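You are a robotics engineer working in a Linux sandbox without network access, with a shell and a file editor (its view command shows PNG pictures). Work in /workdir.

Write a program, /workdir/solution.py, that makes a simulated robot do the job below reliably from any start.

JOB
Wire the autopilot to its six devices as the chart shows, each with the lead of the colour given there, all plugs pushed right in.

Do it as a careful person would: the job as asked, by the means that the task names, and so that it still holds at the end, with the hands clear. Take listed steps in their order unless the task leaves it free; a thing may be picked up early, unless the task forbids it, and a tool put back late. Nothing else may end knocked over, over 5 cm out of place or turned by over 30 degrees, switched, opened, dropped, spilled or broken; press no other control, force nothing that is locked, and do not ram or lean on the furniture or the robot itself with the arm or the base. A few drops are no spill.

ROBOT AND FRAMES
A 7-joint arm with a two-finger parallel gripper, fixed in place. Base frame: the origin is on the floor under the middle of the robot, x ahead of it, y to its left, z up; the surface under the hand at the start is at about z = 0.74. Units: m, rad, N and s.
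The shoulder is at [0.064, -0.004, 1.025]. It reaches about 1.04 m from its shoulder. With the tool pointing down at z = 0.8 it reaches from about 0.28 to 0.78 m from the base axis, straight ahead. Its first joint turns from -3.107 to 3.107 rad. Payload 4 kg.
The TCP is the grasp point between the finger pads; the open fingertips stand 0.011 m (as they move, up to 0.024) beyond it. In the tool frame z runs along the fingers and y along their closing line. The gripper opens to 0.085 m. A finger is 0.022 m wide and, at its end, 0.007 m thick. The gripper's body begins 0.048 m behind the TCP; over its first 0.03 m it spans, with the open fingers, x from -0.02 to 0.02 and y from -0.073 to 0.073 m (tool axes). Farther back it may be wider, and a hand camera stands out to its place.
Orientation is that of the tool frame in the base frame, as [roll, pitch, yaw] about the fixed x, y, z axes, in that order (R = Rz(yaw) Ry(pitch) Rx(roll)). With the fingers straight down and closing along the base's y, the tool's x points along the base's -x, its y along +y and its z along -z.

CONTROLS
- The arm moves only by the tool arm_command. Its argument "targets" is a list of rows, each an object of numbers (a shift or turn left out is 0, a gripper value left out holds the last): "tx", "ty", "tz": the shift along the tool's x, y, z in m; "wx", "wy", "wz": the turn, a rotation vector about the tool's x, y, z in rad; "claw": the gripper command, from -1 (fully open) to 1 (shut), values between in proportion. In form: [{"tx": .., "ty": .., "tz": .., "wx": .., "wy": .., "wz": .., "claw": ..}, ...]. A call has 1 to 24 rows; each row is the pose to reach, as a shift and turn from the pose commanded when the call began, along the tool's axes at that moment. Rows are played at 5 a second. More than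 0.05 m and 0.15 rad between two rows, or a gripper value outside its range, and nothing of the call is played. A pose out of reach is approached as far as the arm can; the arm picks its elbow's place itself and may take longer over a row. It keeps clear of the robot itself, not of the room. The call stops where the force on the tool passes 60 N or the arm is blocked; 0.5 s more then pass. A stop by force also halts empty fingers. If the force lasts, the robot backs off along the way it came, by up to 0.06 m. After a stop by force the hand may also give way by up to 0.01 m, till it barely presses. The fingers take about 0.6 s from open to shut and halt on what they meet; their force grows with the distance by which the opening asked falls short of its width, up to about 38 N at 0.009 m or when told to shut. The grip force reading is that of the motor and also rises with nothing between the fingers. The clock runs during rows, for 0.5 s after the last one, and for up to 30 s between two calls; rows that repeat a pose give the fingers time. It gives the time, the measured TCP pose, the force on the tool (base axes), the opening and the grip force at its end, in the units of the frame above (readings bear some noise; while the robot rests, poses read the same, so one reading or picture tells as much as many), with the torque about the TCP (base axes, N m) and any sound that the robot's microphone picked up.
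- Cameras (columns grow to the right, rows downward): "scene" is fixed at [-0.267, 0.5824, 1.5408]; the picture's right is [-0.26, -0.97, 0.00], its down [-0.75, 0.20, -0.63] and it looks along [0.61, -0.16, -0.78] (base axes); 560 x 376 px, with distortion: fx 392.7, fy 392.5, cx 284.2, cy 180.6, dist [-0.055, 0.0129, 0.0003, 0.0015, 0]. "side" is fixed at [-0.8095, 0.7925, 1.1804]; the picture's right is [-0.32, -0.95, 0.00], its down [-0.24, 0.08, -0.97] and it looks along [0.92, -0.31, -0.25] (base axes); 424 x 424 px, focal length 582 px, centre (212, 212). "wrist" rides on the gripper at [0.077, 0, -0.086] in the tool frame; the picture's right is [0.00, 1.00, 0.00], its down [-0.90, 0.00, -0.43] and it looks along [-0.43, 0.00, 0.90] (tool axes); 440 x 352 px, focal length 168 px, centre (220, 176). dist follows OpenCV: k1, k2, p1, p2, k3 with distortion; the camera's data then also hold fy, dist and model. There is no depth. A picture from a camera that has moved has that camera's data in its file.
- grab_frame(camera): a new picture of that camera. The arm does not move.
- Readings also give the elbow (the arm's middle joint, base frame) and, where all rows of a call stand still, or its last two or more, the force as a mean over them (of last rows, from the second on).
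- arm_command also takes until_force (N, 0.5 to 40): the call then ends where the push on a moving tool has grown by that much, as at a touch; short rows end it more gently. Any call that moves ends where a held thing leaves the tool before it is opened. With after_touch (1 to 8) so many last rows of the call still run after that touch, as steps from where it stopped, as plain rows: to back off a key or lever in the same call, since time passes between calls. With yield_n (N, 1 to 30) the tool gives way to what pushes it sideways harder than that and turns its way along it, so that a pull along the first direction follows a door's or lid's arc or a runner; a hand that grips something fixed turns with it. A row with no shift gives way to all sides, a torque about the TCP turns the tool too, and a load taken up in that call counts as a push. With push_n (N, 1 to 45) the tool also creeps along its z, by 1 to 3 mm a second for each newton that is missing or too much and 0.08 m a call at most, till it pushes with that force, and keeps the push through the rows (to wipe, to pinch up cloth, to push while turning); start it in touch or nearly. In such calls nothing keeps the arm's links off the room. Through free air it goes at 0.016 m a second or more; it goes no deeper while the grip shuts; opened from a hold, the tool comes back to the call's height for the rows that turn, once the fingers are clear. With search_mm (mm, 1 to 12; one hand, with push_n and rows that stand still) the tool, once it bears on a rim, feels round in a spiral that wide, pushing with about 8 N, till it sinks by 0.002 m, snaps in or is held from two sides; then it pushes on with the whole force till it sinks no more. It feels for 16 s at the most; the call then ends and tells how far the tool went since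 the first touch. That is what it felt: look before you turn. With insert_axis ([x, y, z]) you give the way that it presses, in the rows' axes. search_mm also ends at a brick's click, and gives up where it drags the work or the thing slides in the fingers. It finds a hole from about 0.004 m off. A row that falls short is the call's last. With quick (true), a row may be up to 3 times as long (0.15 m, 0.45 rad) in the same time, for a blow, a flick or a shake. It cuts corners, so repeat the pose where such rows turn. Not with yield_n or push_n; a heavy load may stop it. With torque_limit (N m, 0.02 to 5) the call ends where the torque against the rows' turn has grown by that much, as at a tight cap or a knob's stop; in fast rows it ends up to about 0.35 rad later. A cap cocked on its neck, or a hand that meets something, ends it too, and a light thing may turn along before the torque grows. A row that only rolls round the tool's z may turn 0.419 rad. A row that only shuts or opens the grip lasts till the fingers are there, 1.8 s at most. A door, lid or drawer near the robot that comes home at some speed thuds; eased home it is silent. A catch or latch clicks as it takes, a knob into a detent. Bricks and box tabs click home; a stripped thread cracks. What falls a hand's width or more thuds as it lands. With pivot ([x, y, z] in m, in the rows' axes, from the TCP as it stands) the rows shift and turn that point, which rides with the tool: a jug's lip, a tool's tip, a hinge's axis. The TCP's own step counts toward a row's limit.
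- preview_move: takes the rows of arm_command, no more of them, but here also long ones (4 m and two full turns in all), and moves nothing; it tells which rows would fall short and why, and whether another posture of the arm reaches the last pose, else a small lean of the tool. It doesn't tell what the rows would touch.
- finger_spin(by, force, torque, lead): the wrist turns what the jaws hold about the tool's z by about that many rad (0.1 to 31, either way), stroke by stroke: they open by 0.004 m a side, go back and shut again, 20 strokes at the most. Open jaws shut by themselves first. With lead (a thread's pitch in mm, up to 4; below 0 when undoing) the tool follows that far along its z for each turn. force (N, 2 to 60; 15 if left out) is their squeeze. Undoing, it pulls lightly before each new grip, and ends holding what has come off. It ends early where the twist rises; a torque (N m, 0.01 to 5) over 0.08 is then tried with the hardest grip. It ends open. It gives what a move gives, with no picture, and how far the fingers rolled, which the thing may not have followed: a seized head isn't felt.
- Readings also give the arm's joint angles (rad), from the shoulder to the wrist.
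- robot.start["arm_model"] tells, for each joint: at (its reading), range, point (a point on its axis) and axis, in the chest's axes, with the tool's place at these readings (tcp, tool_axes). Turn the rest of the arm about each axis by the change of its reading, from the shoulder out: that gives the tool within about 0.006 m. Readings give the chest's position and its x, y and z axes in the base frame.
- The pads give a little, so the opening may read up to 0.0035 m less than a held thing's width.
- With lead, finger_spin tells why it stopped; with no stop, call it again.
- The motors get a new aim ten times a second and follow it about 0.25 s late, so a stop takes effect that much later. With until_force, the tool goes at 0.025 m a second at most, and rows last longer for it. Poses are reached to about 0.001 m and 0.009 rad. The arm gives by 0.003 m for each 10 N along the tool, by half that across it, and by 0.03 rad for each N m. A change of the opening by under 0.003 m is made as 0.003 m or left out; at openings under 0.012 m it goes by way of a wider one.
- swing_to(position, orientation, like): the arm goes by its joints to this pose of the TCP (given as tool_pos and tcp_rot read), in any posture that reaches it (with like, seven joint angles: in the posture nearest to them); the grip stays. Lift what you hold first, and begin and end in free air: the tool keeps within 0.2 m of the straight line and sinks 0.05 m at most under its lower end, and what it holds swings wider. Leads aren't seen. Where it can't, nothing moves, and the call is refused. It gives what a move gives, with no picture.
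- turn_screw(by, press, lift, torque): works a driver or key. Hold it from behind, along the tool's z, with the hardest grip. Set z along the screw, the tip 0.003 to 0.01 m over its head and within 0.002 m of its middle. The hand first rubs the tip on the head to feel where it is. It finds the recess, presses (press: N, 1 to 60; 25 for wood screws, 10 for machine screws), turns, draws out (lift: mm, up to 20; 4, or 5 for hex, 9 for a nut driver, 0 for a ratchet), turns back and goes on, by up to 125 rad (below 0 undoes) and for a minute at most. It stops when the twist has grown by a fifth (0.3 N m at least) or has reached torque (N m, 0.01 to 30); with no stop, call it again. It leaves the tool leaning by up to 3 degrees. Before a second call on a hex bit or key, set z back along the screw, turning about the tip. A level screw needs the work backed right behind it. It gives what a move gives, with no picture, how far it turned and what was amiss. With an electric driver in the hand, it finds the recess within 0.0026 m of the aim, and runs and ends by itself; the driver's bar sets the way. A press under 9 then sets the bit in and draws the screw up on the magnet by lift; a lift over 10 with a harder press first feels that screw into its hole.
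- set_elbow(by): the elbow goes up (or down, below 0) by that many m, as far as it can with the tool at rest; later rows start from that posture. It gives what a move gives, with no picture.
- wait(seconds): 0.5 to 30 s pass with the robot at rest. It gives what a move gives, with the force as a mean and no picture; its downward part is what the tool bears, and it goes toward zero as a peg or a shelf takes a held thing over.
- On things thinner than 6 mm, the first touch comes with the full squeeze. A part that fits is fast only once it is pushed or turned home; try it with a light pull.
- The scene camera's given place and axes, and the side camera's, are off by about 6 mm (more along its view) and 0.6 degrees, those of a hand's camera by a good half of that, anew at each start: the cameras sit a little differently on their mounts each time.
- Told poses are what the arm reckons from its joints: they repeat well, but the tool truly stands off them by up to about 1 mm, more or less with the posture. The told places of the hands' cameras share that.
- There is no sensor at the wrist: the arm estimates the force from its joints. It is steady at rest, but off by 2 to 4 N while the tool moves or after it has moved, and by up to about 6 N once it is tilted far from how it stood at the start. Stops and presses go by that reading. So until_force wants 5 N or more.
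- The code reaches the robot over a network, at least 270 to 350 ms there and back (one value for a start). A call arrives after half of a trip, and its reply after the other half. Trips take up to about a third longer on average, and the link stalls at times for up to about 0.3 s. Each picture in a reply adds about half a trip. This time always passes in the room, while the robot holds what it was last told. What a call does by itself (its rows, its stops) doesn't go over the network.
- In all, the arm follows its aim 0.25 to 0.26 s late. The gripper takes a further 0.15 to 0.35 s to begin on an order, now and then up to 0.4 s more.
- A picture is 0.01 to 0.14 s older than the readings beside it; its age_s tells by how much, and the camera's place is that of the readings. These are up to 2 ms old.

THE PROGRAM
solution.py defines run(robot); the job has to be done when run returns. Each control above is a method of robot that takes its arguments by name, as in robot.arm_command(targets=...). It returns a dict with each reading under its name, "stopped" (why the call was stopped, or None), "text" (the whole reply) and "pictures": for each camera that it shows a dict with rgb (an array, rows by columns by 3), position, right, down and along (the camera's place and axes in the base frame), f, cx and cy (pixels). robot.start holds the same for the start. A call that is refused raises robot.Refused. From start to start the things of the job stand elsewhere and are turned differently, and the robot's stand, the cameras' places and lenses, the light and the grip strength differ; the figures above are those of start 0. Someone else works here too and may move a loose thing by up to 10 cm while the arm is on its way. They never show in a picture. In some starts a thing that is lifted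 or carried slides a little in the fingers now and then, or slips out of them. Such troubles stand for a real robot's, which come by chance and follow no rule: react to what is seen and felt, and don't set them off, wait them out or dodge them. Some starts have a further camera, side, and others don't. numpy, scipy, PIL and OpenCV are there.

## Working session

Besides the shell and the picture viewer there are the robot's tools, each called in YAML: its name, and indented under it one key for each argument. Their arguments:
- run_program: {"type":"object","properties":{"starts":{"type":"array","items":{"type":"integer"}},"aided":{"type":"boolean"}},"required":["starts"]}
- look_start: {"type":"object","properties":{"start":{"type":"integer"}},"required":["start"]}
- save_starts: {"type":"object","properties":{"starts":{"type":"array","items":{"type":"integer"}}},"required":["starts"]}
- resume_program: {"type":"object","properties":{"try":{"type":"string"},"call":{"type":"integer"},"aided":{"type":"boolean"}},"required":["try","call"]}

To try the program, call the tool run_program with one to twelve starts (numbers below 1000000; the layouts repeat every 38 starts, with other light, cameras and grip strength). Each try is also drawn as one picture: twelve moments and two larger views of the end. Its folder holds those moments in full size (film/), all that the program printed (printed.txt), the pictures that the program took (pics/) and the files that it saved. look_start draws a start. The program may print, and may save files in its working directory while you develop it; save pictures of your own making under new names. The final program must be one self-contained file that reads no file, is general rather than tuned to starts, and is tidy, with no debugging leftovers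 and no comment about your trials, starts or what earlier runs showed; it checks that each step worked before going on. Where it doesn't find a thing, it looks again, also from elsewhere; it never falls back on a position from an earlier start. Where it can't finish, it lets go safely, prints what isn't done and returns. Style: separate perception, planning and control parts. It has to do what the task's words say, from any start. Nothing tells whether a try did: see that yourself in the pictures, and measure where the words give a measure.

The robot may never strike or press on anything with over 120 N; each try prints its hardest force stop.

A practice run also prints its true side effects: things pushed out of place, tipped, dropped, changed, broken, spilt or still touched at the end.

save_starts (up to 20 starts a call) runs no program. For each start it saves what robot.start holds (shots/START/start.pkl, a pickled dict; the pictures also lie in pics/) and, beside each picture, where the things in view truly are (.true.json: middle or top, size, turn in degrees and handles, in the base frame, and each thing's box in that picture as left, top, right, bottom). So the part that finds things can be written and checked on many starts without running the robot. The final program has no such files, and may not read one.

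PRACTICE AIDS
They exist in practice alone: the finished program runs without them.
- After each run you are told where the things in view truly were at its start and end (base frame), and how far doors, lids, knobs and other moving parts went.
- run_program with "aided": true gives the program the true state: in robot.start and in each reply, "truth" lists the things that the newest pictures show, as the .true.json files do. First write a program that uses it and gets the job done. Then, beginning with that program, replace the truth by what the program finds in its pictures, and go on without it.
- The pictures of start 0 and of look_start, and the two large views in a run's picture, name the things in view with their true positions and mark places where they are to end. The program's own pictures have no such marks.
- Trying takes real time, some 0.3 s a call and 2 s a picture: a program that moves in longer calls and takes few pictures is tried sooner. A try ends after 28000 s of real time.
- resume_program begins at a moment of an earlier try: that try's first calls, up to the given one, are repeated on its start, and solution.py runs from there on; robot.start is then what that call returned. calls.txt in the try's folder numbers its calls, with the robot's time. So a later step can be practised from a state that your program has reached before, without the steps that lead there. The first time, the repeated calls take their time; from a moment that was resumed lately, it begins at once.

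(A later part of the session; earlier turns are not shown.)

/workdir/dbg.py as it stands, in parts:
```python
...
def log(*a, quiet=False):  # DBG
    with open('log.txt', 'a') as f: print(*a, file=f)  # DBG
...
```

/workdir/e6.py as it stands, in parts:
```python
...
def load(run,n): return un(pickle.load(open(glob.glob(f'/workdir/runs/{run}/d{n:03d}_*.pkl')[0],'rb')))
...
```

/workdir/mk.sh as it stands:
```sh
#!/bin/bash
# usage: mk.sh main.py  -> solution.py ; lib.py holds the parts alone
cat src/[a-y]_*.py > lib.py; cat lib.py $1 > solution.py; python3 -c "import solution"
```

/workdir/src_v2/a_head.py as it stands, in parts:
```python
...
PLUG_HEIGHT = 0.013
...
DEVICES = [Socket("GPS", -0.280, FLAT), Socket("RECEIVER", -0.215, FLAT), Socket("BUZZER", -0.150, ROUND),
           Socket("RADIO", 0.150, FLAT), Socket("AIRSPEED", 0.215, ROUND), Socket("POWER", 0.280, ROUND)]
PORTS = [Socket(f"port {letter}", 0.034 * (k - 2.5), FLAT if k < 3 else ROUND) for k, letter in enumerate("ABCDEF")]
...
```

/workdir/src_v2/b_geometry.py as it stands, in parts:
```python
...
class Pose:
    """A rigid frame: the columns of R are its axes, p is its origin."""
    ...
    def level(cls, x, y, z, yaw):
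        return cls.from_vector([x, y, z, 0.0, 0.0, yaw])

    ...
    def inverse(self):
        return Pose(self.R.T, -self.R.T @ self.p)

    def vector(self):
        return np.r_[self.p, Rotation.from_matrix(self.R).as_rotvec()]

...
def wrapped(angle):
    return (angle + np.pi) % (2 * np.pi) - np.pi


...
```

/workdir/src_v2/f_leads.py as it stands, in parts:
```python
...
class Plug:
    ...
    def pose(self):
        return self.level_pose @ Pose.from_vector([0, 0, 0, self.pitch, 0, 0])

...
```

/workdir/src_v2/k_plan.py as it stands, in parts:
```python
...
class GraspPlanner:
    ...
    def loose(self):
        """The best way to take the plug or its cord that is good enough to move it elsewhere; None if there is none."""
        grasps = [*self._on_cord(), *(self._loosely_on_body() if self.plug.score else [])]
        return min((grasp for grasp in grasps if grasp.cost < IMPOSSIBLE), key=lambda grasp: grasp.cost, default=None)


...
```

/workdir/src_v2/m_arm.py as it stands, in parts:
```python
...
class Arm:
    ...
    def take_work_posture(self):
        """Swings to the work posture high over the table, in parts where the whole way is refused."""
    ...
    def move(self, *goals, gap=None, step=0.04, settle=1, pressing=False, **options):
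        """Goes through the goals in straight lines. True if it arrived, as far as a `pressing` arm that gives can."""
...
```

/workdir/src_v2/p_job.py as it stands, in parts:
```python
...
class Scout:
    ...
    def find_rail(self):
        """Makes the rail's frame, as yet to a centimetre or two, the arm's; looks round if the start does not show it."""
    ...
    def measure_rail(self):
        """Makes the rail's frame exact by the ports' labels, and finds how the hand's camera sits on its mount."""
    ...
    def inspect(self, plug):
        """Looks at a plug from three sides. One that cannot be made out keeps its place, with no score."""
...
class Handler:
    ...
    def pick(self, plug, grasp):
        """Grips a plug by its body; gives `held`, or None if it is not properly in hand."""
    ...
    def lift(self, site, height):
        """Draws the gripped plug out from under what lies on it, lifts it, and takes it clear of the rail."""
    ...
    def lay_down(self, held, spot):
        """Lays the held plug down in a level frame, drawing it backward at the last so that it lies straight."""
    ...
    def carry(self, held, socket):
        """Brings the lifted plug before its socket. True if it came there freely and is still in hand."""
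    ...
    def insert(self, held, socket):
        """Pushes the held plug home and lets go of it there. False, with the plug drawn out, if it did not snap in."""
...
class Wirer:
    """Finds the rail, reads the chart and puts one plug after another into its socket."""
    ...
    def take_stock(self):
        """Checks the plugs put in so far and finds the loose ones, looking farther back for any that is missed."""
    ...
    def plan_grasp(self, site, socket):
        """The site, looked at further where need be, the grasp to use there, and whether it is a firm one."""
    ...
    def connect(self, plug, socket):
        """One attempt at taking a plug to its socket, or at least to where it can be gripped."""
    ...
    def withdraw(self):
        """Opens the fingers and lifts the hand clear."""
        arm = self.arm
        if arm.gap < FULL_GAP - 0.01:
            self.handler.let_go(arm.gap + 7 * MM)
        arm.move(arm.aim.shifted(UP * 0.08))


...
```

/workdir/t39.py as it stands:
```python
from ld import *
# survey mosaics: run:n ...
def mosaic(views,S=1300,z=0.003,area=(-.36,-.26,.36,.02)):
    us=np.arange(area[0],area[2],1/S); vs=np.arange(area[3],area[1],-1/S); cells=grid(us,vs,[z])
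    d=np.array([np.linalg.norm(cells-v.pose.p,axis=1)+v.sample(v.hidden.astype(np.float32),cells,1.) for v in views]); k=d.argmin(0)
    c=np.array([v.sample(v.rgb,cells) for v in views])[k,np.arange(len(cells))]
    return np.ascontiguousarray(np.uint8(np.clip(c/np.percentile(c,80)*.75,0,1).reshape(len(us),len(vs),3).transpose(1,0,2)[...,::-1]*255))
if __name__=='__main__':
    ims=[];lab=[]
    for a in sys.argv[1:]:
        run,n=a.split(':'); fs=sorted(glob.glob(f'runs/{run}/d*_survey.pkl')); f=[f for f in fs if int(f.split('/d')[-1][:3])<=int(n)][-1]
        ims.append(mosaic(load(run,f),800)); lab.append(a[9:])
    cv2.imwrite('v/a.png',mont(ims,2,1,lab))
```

View /workdir/start0/pics/000_scene.png

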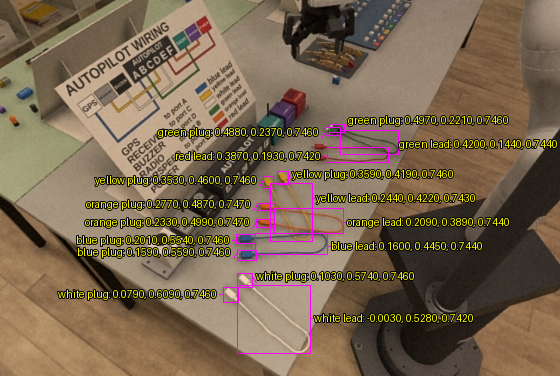

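```bash
cd /workdir && python3 lg.py 016 && python3 lg.py 016_start4 all && python3 lg.py 016_start31 all
```

```text
016_start0 ......p.xxxp..a.a.papa. 1051s attempts 23
016_start12 ......aa.ppptaaa...p.ttpeppp. 1401s attempts 29
016_start17 ...a...attap.p.p.a.paIa.p. 1210s attempts 26
016_start22 ....a.....a..pampaaaaaaaaI. 1263s attempts 27
016_start31 ...paaaa...pp...pa.eea.xxxxgIaa 1318s Not done: too many attempts failed. Still without a plug: port C.
016_start4 a.gaII.xxxaaa.p...pepaa.ax 1319s many attempts failed. Still without a plug: BUZZER, RADIO, port A, port B, port C, port E.
016_start5 ........aa.p.a... 838s attempts 17
016_start9    RECEIVER, BUZZER, RADIO, AIRSPEED, POWER, port A, port B, port C, port D, port E, port F.
016_start4 a.gaII.xxxaaa.p...pepaa.ax 1319s many attempts failed. Still without a plug: BUZZER, RADIO, port A, port B, port C, port E.
   53s yellow>REC #4 at 37,-22,8 h-0.6 p6 s0.80 true(-1,-0,-1 T0 y-1) firm 104.5 aside cord15 c1.3 gap2.3 to 127,-80 h0.0
   98s yellow>REC #6 at 71,-50,6 h-0.5 p0 s0.79 true(-2,-1,0 T0 y-1) firm 0.0 gap17.1 before true(-2,0,1 T0 y0) 1.8/10N 3.6/17N  snap 9.0/29N OK
   156s yellow>C #10 at 69,-90,13 h-1.4 p-0 s0.73 true(-3,-0,-2 T-10 y-83) firm 2.5 gap13.3
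   190s yellow>C #13 at 68,-93,13 h-1.5 p-0 s0.72 true(-3,-0,-2 T-10 y-84) firm 4.5 aside body8 c0.7 gap13.3 to 48,-120 h-1.2 FORCE
   234s yellow>C #16 at 50,-107,12 h-1.9 p-5 s0.76 true(-1,-1,-1 T-10 y-1) firm 2.5 gap17.7 before true(-1,-0,-2 T-5 y0) 1.0/9N 1.1/18N 1.4/29N 1.6/29N 1.6/28N FORCE
   301s yellow>C #20 at 18,-119,11 h-1.3 p-3 s0.81 true(-1,0,-2 T-11 y2) firm 3.2 gap17.1 before true(-1,2,-2 T-9 y-1) -0.7/13N -0.7/23N -0.3/29N
   363s red>POW #24 at 16,-159,6 h-1.4 p-0 s0.79 firm 0.0 gap13.3 before 3.3/5N 5.4/11N  snap 10.9/23N OK
   421s red>E #28 at 320,8,6 h2.4 p0 s0.00 firm 202.0
   442s red>E #30 at 320,8,6 h2.4 p0 s0.00 firm 204.0
   463s red>E #32 at 319,7,6 h2.5 p0 s0.00 firm 205.2
   486s red>E #34 at -2,-94,6 h-2.3 p0 s0.00 firm 216.7 aside cord10 c5.0 gap0.9 to 18,-110 h-1.2 STOP:stopped in row 2: the held thing left th posture [ 0.92  0.73  0.11  1.
   536s blue>A #36 at -120,-56,6 h0.2 p-0 s0.67 true(-1,1,0 T0 y0) firm 15.5 aside cord10 c1.3 gap2.0 to -90,-100 h0.2 under
   580s orange>AIR #38 at -46,-84,6 h-0.2 p0 s0.67 true(-1,0,0 T0 y0) firm 16.6 aside cord20 c2.2 gap2.3 to -6,-140 h-0.2 under
   625s orange>AIR #40 at 1,-129,7 h-0.6 p-1 s0.77 true(-1,0,1 T-4 y1) firm 0.0 gap13.3 before true(-1,1,1 T-3 y0) 3.7/5N 6.2/12N  snap 10.5/29N OK
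   691s orange>F #45 at -37,-94,8 h1.2 p9 s0.72 true(1,4,-1 T0 y-1) firm 19.8 follow follow aside cord165 c4.2 gap1.2 pull 100,20
   760s orange>F #50 at 51,-97,6 h1.5 p0 s0.84 true(1,1,0 T0 y1) firm 3.5 gap13.3 before true(-1,0,1 T0 y0) 3.2/7N 4.6/13N  snap 10.3/27N OK
   821s white>D #55 at -205,-87,6 h0.0 p-0 s0.69 true(-1,1,0 T0 y1) firm 0.0 gap12.8 before true(-1,2,0 T0 y0) 2.6/8N 4.6/16N  snap 8.7/31N OK
   886s white>BUZ #60 at -227,-84,6 h1.1 p-0 s0.71 true(0,2,0 T0 y1) firm 0.0 gap12.8 before true(-1,-0,1 T0 y0) 3.6/6N 5.5/13N  snap 9.4/28N ! unseated BUZZER 0.3568812728 OK
   948s white>BUZ #65 at -138,-42,6 h0.2 p0 s0.00 firm 119.2 aside cord95 c3.6 gap2.3 pull 90,-50 FORCE
   995s white>BUZ #68 at -42,-175,6 h2.5 p0 s0.00 firm 100.0 aside cord0 c1.1 gap0.0
   1039s white>BUZ #71 at -135,-21,6 h0.1 p0 s0.00 firm 116.1 aside cord55 c3.9 gap2.3 pull -20,-100 FORCE
   1085s white>BUZ #74 at -45,-177,6 h2.5 p0 s0.00 firm 100.0 aside cord20 c1.7 gap2.9 to -35,-200 h1.2 FORCE
   1136s blue>GPS #77 at 12,-137,6 h1.4 p0 s0.69 true(-0,1,0 T0 y1) firm 15.2 aside cord5 c1.2 gap2.0 to 22,-160 h1.2
   1189s blue>GPS #80 at 17,-160,6 h1.3 p-0 s0.76 true(-0,1,0 T0 y1) firm 0.0 gap17.1 before true(-1,0,1 T0 y0) 2.1/11N 3.5/17N  snap 8.8/27N OK
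   1260s blue>A #85 at -3,-109,8 h2.7 p-9 s0.52 true(3,-1,4 T-5 y-180) firm 19.8 aside body8 c1.5 gap21.2 to -53,-110 h1.2 under
   1319s blue>A #89 lag [ 12.64 -60.22 -73.52  -5. STOP:None [ 12.74 -60.15 -73.46  -3.81  84.   at -314,3,6 h-2.6 p0 s0.00 firm 202.0 lag [24.56 -1.41 55.31 -5.   - STOP:None [24.62 -1.34 55.28 -5.   -7.   -0.0
016_start31 ...paaaa...pp...pa.eea.xxxxgIaa 1318s Not done: too many attempts failed. Still without a plug: port C.
   52s orange>AIR #4 at -15,-94,6 h-0.6 p0 s0.85 true(-0,0,-1 T0 y-0) firm 0.0 gap13.3 before true(0,0,1 T0 y-0) 2.2/10N 4.2/17N  snap 8.1/31N OK
   107s orange>F #8 at -20,-67,6 h1.0 p-0 s0.83 true(0,1,-1 T0 y0) firm 0.0 gap12.9 before true(-0,-0,0 T0 y1) 3.5/8N 5.3/13N  snap 9.7/28N OK
   157s yellow>REC #12 at 55,-60,6 h0.7 p0 s0.81 true(-0,-0,-1 T0 y0) firm 2.3 gap17.2 before true(-1,-1,0 T2 y-0) 4.2/7N 5.8/12N  snap 11.2/24N OK
   214s yellow>C #16 at 84,-24,6 h-0.7 p0 s0.64 true(-0,-0,-1 T0 y0) firm 121.1 aside cord105 c3.2 gap2.0 pull -130,-30
   254s yellow>C #18 at -57,-61,7 h-0.5 p0 s0.76 true(-0,-1,-1 T0 y0) firm 14.6 aside body16 c3.8 gap17.2 to -37,-110 h-0.5
   296s yellow>C #21 at -38,-110,6 h-0.6 p-0 s0.71 true(-0,-1,0 T0 y2) firm 14.2 aside body16 c2.0 gap17.2 to -58,-90 h-0.6 FORCE
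   338s yellow>C #24 at -55,-91,6 h-0.6 p0 s0.75 true(-1,-1,0 T-1 y1) firm 14.1 aside body16 c2.0 gap16.8 to -85,-80 h-0.6
   381s green>B #27 at 219,-93,6 h0.1 p-0 s0.78 true(0,1,-1 T0 y-1) firm 13.9 aside cord10 c1.3 gap2.3 to 169,-80 h0.0 under
   425s green>B #29 at 170,-79,6 h0.0 p-0 s0.83 true(0,-0,0 T-1 y-0) firm 0.0 gap16.8 before true(-0,-0,0 T-1 y1) 2.9/6N 4.9/13N  snap 9.9/25N OK
   478s green>RAD #33 at 226,-102,8 h-1.1 p-7 s0.81 true(-0,-1,-0 T-8 y-0) firm 1.0 gap16.8 before true(-0,-2,-0 T0 y-0) 3.5/7N 5.1/11N  snap 9.6/26N OK
   527s red>POW #37 at 69,-116,6 h-1.0 p0 s0.82 firm 0.0 gap12.9 before 2.8/9N 4.7/15N  snap 8.9/27N OK
   582s red>E #41 at -11,-41,8 h0.2 p-7 s0.80 true(-19,-16,-1 T-1 y36) firm 12.8 aside cord65 c2.7 gap2.3 pull 80,-20
   621s red>E #43 at 65,-62,9 h-0.1 p-11 s0.69 true(-19,-17,-1 T-11 y37) firm 13.7 aside cord60 c2.9 gap2.0 pull 120,-50
   660s red>E #45 at 144,-133,9 h0.5 p-15 s0.82 firm 0.0 gap13.3 before 3.1/7N 4.5/14N  snap 10.1/27N OK
   710s blue>A #49 at -113,-47,6 h-0.2 p0 s0.82 true(-0,-0,-1 T0 y-1) firm 0.0 gap16.8 before true(-0,-0,-0 T0 y-0) 3.6/6N 5.4/12N  snap 10.2/24N OK
   756s blue>GPS #53 at -154,-37,6 h-0.1 p0 s0.84 true(-1,-0,-1 T0 y-0) firm 0.0 gap17.2 before true(-1,-1,1 T0 y-0) 4.6/5N 6.2/10N  snap 11.8/22N OK
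   807s white>D #57 at -253,-24,6 h0.2 p-0 s0.79 true(-1,0,-1 T0 y1) firm 105.4 aside cord175 c4.1 gap2.0 pull 0,0
   841s white>D #59 at -253,-24,6 h0.2 p-0 s0.80 true(-1,0,-1 T0 y1) firm 105.4 aside cord10 c2.3 gap2.7 to -213,-80 h0.2
   884s white>D #61 at -213,-80,6 h0.2 p-0 s0.73 true(-1,1,-1 T0 y0) firm 0.1 gap12.9 before true(-0,1,-0 T0 y-0) 3.1/7N 4.9/13N  snap 9.0/28N OK
   938s white>BUZ #65 at -267,-39,6 h1.0 p-0 s0.70 true(-0,4,-1 T0 y-0) firm 104.8 follow aside cord150 c3.7 gap0.0
   978s white>BUZ #68 at -267,-39,6 h1.0 p-0 s0.73 true(-0,1,-1 T0 y-0) firm 104.8 aside cord130 c4.0 gap0.0
   1009s white>BUZ #70 at -266,-40,6 h1.0 p-0 s0.73 true(-1,1,-1 T0 y0) firm 104.5 aside body-14 c5.8 gap12.9 to -216,-80 h1.0 under
   1056s white>BUZ #73 at -215,-80,7 h1.0 p-1 s0.57 true(-1,1,0 T-4 y-2) firm 0.6 gap13.3 before true(-0,-0,0 T-3 y1) 3.7/7N 5.0/13N  snap 9.9/27N OK
   1105s yellow>C #77 at -213,-2,6 h2.7 p0 s0.00 true(0,1,29 T1 y-157) firm 202.0
   1124s yellow>C #79 at -213,-1,6 h2.8 p0 s0.00 true(-0,3,29 T1 y-158) firm 203.4
   1143s yellow>C #81 at -214,-2,6 h2.7 p0 s0.00 true(-1,1,29 T1 y-157) firm 205.0
   1162s yellow>C #83 at -214,-2,6 h2.7 p0 s0.00 true(-0,1,29 T1 y-156) firm 205.9
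   1182s yellow>C #85 at 4,-124,11 h0.8 p-0 s0.74 true(0,0,-1 T0 y-0) firm 2.5 gap18.3
   1213s yellow>C #88 at 4,-124,11 h0.9 p-0 s0.73 true(-0,1,-1 T0 y-0) firm 4.5 gap17.5 under before true(0,0,-3 T0 y-0) -0.2/12N -0.2/21N 0.8/32N FORCE
   1276s yellow>C #92 at 23,-100,6 h0.4 p-0 s0.73 true(-0,0,-1 T0 y-0) firm 15.7 aside body0 c2.4 gap17.2 to 23,-150 h0.4 under
   1318s yellow>C #95 at 21,-150,6 h0.2 p-0 s0.73 true(-0,-0,-1 T0 y-0) firm 17.9 aside body8 c1.0 gap16.8 to 1,-170 h0.2 under lag [-4.34 -0.72  0.05  2.1  - STOP:None [-4.24 -0.7   0.15  2.1  -7.91 -2.3 lag [ 2.33 -3.45  0.73  1.09   STOP:None [ 2.5  -3.3   0.73  1.09  6.   -1.0 lag [-15.14  -3.75   5.9   -0. STOP:None [-11.29  -0.29   5.19  -9.84 -27.09  pop, pop lag [10.94  4.6  -5.24  4.6  3 STOP:None [10.63  4.62 -5.12  4.6  32.9  17.1
```

```bash
cd /workdir && python3 t39.py 016_start0:3 016_start4:3 016_start5:3 016_start12:3 016_start17:3 016_start22:3 016_start31:3 016_start0:200
```

```text
(no output)
```

View /workdir/v/a.png

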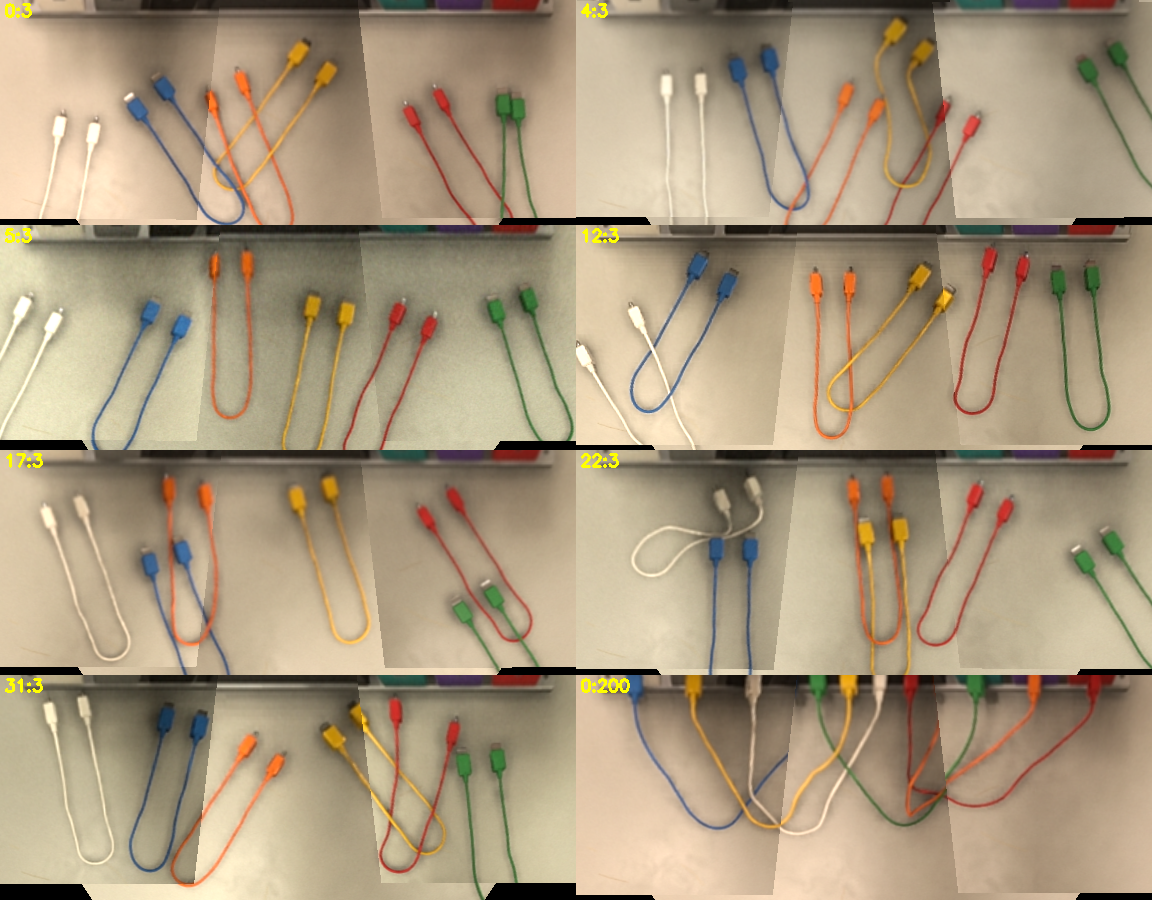

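```bash
cd /workdir && ls shots | head -50 | tr '\n' ' '; ls shots/5 shots/5/pics; python3 - <<'E'
import json,glob
f=glob.glob('shots/5/pics/*scene*.true.json')[0]
d=json.load(open(f))
L=d if isinstance(d,list) else d.get('things',d)
for t in L:
    print(json.dumps(t)[:420])
E
cat x2.py | head -60
```

```text
0 1 10 11 12 13 14 15 16 17 18 19 2 20 21 22 23 24 25 26 27 28 29 3 30 31 32 33 34 35 36 37 4 5 6 7 8 9 shots/5:
pics
start.pkl

shots/5/pics:
000_scene.json
000_scene.png
000_scene.true.json
000_side.json
000_side.png
000_side.true.json
000_wrist.json
000_wrist.png
000_wrist.true.json
{"name": "blue lead", "centre": [0.375, 0.19, 0.742], "corners": [[0.446, 0.134, 0.746], [0.463, 0.173, 0.746], [0.318, 0.234, 0.742], [0.302, 0.205, 0.742]], "top_z": 0.746, "box": [198, 160, 257, 175]}
{"name": "blue plug", "centre": [0.468, 0.124, 0.746], "size": [0.017, 0.013, 0.034], "yaw": -115.0, "tilt": 90, "foot_top_z": [0.74, 0.753], "box": [257, 168, 273, 175]}
{"name": "blue plug", "centre": [0.486, 0.162, 0.746], "size": [0.017, 0.013, 0.034], "yaw": -115.0, "tilt": 90, "foot_top_z": [0.74, 0.753], "box": [257, 157, 272, 163]}
{"name": "yellow lead", "centre": [0.374, -0.038, 0.742], "corners": [[0.456, -0.076, 0.746], [0.465, -0.035, 0.746], [0.306, -0.005, 0.742], [0.3, -0.037, 0.742]], "top_z": 0.746, "box": [229, 211, 298, 241]}
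{"name": "yellow plug", "centre": [0.481, -0.081, 0.746], "size": [0.017, 0.013, 0.034], "yaw": -101.0, "tilt": 90, "foot_top_z": [0.74, 0.753], "box": [298, 218, 315, 228]}
{"name": "yellow plug", "centre": [0.489, -0.039, 0.746], "size": [0.017, 0.013, 0.034], "yaw": -101.0, "tilt": 90, "foot_top_z": [0.74, 0.753], "box": [293, 206, 309, 215]}
{"name": "white lead", "centre": [0.382, 0.351, 0.742], "corners": [[0.45, 0.292, 0.747], [0.47, 0.329, 0.746], [0.322, 0.399, 0.738], [0.306, 0.372, 0.741]], "top_z": 0.747, "box": [182, 127, 237, 139]}
{"name": "white plug", "centre": [0.473, 0.28, 0.746], "size": [0.013, 0.013, 0.034], "yaw": -117.0, "tilt": 90, "foot_top_z": [0.74, 0.753], "box": [236, 134, 251, 139]}
{"name": "white plug", "centre": [0.492, 0.317, 0.746], "size": [0.013, 0.013, 0.034], "yaw": -117.0, "tilt": 90, "foot_top_z": [0.74, 0.753], "box": [237, 125, 251, 130]}
{"name": "green lead", "centre": [0.383, -0.324, 0.742], "corners": [[0.321, -0.362, 0.742], [0.473, -0.316, 0.746], [0.459, -0.276, 0.746], [0.312, -0.332, 0.742]], "top_z": 0.746, "box": [298, 291, 360, 360]}
{"name": "green plug", "centre": [0.483, -0.268, 0.746], "size": [0.017, 0.013, 0.034], "yaw": -71.0, "tilt": 90, "foot_top_z": [0.74, 0.753], "box": [343, 277, 358, 292]}
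{"name": "green plug", "centre": [0.496, -0.308, 0.746], "size": [0.017, 0.013, 0.034], "yaw": -71.0, "tilt": 90, "foot_top_z": [0.74, 0.753], "box": [359, 289, 373, 305]}
{"name": "orange lead", "centre": [0.43, 0.062, 0.742], "corners": [[0.357, 0.048, 0.742], [0.518, 0.04, 0.746], [0.518, 0.082, 0.746], [0.354, 0.076, 0.742]], "top_z": 0.746, "box": [235, 174, 297, 207]}
{"name": "orange plug", "centre": [0.543, 0.082, 0.746], "size": [0.013, 0.013, 0.034], "yaw": -90.0, "tilt": 90, "foot_top_z": [0.74, 0.753], "box": [289, 168, 303, 176]}
{"name": "orange plug", "centre": [0.543, 0.04, 0.746], "size": [0.013, 0.013, 0.034], "yaw": -90.0, "tilt": 90, "foot_top_z": [0.74, 0.753], "box": [296, 178, 310, 186]}
{"name": "red lead", "centre": [0.367, -0.124, 0.742], "corners": [[0.44, -0.178, 0.746], [0.457, -0.14, 0.746], [0.304, -0.08, 0.742], [0.294, -0.112, 0.742]], "top_z": 0.746, "box": [241, 244, 314, 267]}

np.set_printoptions(precision=2,suppress=True,linewidth=170)
def run(robot):
    a=Arm(robot)
    rail=find_rail_roughly([View(p) for p in robot.start['pictures'].values()])
    a.frame=rail
    a.move(a.aim.shifted(UP*max(0,.38-a.aim.p[2])))
    a.take_work_posture(np.arctan2(rail.p[1],rail.p[0]-.06))
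    M=Pose(np.array([[0,-.9026,-.4305],[1,0,0],[0,-.4305,.9026]]),np.array([.077,0,-.086]))
    def go(P,**k):
        a.move(P,**k); s=str(P.p*1e3)+' '+str((a.pose.p-P.p)*1e3)
        for i in range(2):
            a._take(robot.wait(seconds=.7)); s+=str((a.pose.p-P.p)*1e3)
        v=View(robot.grab_frame(camera='wrist')['pictures']['wrist']); T=rail.inverse()@v.pose@M.inverse()
        print(s,'cam',(T.p-P.p)*1e3,Rotation.from_matrix(a.pose.R@P.R.T).as_rotvec()*1e3,Rotation.from_matrix(T.R@P.R.T).as_rotvec()*1e3)
    for p in ([0,-.06,.1],[0,-.05,.06],[.001,-.05,.06],[.002,-.05,.06],[.003,-.05,.06],[.002,-.05,.06],[.001,-.05,.06],[0,-.05,.06],[0,-.05,.061],[0,-.05,.062],[0,-.05,.061],[0,-.05,.06],[0,-.045,.06],[.05,-.05,.06],[.1,-.05,.06],[.2,-.05,.06],[0,-.05,.06]):
        go(hand_pose(p,0,.2))
```

```bash
cd /workdir && cat > x3.py <<'E'
exec_dbg = None
def tr(w, colour, tag):
    arm = w.arm
    r = arm.robot.grab_frame(camera='scene')
    out = []
    for t in r.get('truth') or []:
        if t['name'] == colour + ' plug':
            p = arm.frame.inverse() @ np.array(t['centre'])
            out.append(f"{np.round(p*1e3)} T{t['tilt']} y{np.degrees(wrapped(np.radians(t['yaw']) - arm.frame.vector()[5])):.0f}")
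    log(f"   {tag} t={r['t']:.1f} hand", arm.pose.p * 1e3, 'q', arm.joints, 'F', arm.force, out)

def run(robot):
    w = Wirer(robot)
    arm, h, sc = w.arm, w.handler, w.scout
    sc.find_rail(); arm.take_work_posture(); sc.measure_rail()
    S = {s.name: s for s in DEVICES + PORTS}
    w.wiring = dict(blue=[S['GPS'], S['port A']], yellow=[S['RECEIVER'], S['port C']], white=[S['BUZZER'], S['port D']],
                    green=[S['port B'], S['RADIO']], orange=[S['port F'], S['AIRSPEED']], red=[S['port E'], S['POWER']])
    # colour, direction of travel (+1 right), hand heading sign (1: along the travel), twin spot
    for colour, d, along, T in (('blue', 1, 1, (-0.27, -0.2)), ('red', -1, 1, (0.22, -0.2)), ('green', -1, -1, (0.2, -0.22)), ('yellow', -1, 1, (0.02, -0.22))):
        w.take_stock()
        sockets = w.wiring[colour][::-1] if d > 0 else w.wiring[colour]
        log('==', colour)
        for plug in w.loose[colour]:
            site, grasp, firm = w.plan_grasp(sc.inspect(plug), sockets[0])
            held = h.pick(site.plug, grasp) if firm else None
            if held is not None: break
        if held is None: continue
        heading = -d * np.pi / 2 * along
        def at(u, v, z, hd=heading): return Pose.level(u, v, z, hd) @ held.inverse()
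        p = site.plug.p
        h.lift(site, 0.06)
        ok = arm.move(at(p[0], -0.15, 0.2, heading / 2), step=0.03, until_force=12); tr(w, colour, f'mid {ok}')
        u0 = T[0] + d * along * 0.04
        ok = arm.move(at(p[0], -0.18, 0.42), step=0.03); tr(w, colour, f'top {ok}')
        ok = arm.move(at(u0, T[1], 0.42), step=0.02); 
        for k in range(5): tr(w, colour, f'over {ok}')
        for a in (0.0, 0.25, 0.5, 0.8, 1.1):
            R = 0.365 - 0.06 * np.sin(a)
            ok = arm.move(at(u0 + d * R * np.sin(a) * 0.85, T[1], max(R * np.cos(a), 0.1)), step=0.02); tr(w, colour, f'lay {a} {ok}')
        ok = arm.move(at(sockets[0].u, -0.1, 0.1, 0)); tr(w, colour, f'pre {ok}')
        if h.carry(held, sockets[0]) and h.insert(held, sockets[0]):
            w.seated[sockets[0]] = colour
        else:
            h.lay_down(held, Pose.level(sockets[0].u, -0.1, PLUG_HEIGHT / 2, 0)); continue
        for k in range(3):
            w.take_stock(); tr(w, colour, 'twin')
            if colour not in w.loose or not w.loose[colour]: break
            log('==', colour, 'twin')
            w.connect(w.loose[colour][0], sockets[1])
    w.withdraw()
E
cat dbg.py x3.py > main.tmp && ./mk.sh main.tmp && echo ok
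```

```text
ok
```

run_program:
  starts: [5]
  aided: true

```text
start 5: the program crashed; ended at 72 s after 37 calls; force stops 0; side effects: ap blue lead a is still touched; picture: runs/017_start5/film.png
truly, at the start (base frame, m): blue lead middle [0.375, 0.19, 0.742]; blue plug middle [0.468, 0.124, 0.746], turned -115.0 degrees; blue plug middle [0.486, 0.162, 0.746], turned -115.0 degrees; yellow lead middle [0.374, -0.038, 0.742]; yellow plug middle [0.481, -0.081, 0.746], turned -101.0 degrees; yellow plug middle [0.489, -0.039, 0.746], turned -101.0 degrees; white lead middle [0.382, 0.351, 0.742]; white plug middle [0.473, 0.28, 0.746], turned -117.0 degrees; white plug middle [0.492, 0.317, 0.746], turned -117.0 degrees; green lead middle [0.383, -0.324, 0.742]; green plug middle [0.483, -0.268, 0.746], turned -71.0 degrees; green plug middle [0.496, -0.308, 0.746], turned -71.0 degrees; orange lead middle [0.43, 0.062, 0.742]; orange plug middle [0.543, 0.082, 0.746], turned -90.0 degrees; orange plug middle [0.543, 0.04, 0.746], turned -90.0 degrees; red lead middle [0.367, -0.124, 0.742]
truly, at the end (base frame, m): blue lead middle [0.376, 0.198, 0.84]; blue plug middle [0.425, 0.123, 0.94], turned -136.0 degrees; blue plug middle [0.489, 0.161, 0.749], turned -115.0 degrees; yellow lead middle [0.374, -0.038, 0.742]; yellow plug middle [0.481, -0.081, 0.746], turned -101.0 degrees; yellow plug middle [0.489, -0.039, 0.746], turned -101.0 degrees; white lead middle [0.382, 0.351, 0.742]; white plug middle [0.473, 0.28, 0.746], turned -117.0 degrees; white plug middle [0.492, 0.317, 0.746], turned -117.0 degrees; green lead middle [0.383, -0.324, 0.742]; green plug middle [0.483, -0.268, 0.746], turned -71.0 degrees; green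 plug middle [0.496, -0.308, 0.746], turned -71.0 degrees; orange lead middle [0.43, 0.062, 0.742]; orange plug middle [0.543, 0.082, 0.746], turned -90.0 degrees; orange plug middle [0.543, 0.04, 0.746], turned -90.0 degrees; red lead middle [0.367, -0.124, 0.742]
Traceback (most recent call last):
  File "solution.py", line 1483, in run
    ok = arm.move(at(p[0], -0.15, 0.2, heading / 2), step=0.03, until_force=12); tr(w, colour, f'mid {ok}')
                                                                                 ~~^^^^^^^^^^^^^^^^^^^^^^^^
  File "solution.py", line 1460, in tr
    log(f"   {tag} t={r['t']:.1f} hand", arm.pose.p * 1e3, 'q', arm.joints, 'F', arm.force, out)
                      ~^^^^^
KeyError: 't'
```

```bash
cd /workdir && sed -i "s/t={r\['t'\]:.1f}/t={arm.reply['t']:.1f}/" x3.py && cat dbg.py x3.py > main.tmp && ./mk.sh main.tmp && echo ok
```

```text
ok
```

run_program:
  starts: [5]
  aided: true

```text
start 5: the program ran to its end; ended at 665 s after 380 calls; force stops 1, the hardest at 84 N; side effects: none; picture: runs/018_start5/film.png
truly, at the start (base frame, m): blue lead middle [0.375, 0.19, 0.742]; blue plug middle [0.468, 0.124, 0.746], turned -115.0 degrees; blue plug middle [0.486, 0.162, 0.746], turned -115.0 degrees; yellow lead middle [0.374, -0.038, 0.742]; yellow plug middle [0.481, -0.081, 0.746], turned -101.0 degrees; yellow plug middle [0.489, -0.039, 0.746], turned -101.0 degrees; white lead middle [0.382, 0.351, 0.742]; white plug middle [0.473, 0.28, 0.746], turned -117.0 degrees; white plug middle [0.492, 0.317, 0.746], turned -117.0 degrees; green lead middle [0.383, -0.324, 0.742]; green plug middle [0.483, -0.268, 0.746], turned -71.0 degrees; green plug middle [0.496, -0.308, 0.746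], turned -71.0 degrees; orange lead middle [0.43, 0.062, 0.742]; orange plug middle [0.543, 0.082, 0.746], turned -90.0 degrees; orange plug middle [0.543, 0.04, 0.746], turned -90.0 degrees; red lead middle [0.367, -0.124, 0.742]
truly, at the end (base frame, m): blue lead middle [0.463, 0.172, 0.755]; blue plug middle [0.562, 0.075, 0.776], turned -91.0 degrees; blue plug middle [0.562, 0.27, 0.776], turned -90.0 degrees; yellow lead middle [0.483, 0.1, 0.758]; yellow plug middle [0.562, 0.205, 0.776], turned -90.0 degrees; yellow plug middle [0.562, 0.007, 0.776], turned -90.0 degrees; white lead middle [0.382, 0.351, 0.742]; white plug middle [0.473, 0.28, 0.746], turned -118.0 degrees; white plug middle [0.492, 0.317, 0.746], turned -117.0 degrees; green lead middle [0.441, -0.104, 0.759]; green plug middle [0.56, -0.159, 0.777], turned 85.0 degrees; green plug middle [0.515, 0.007, 0.748], turned 162.0 degrees; orange lead middle [0.43, 0.051, 0.742]; orange plug middle [0.542, 0.082, 0.746], turned -83.0 degrees; orange plug middle [0.543, 0.04, 0.746], turned -90.0 degrees; red lead middle [0.478, -0.179, 0.768]
```

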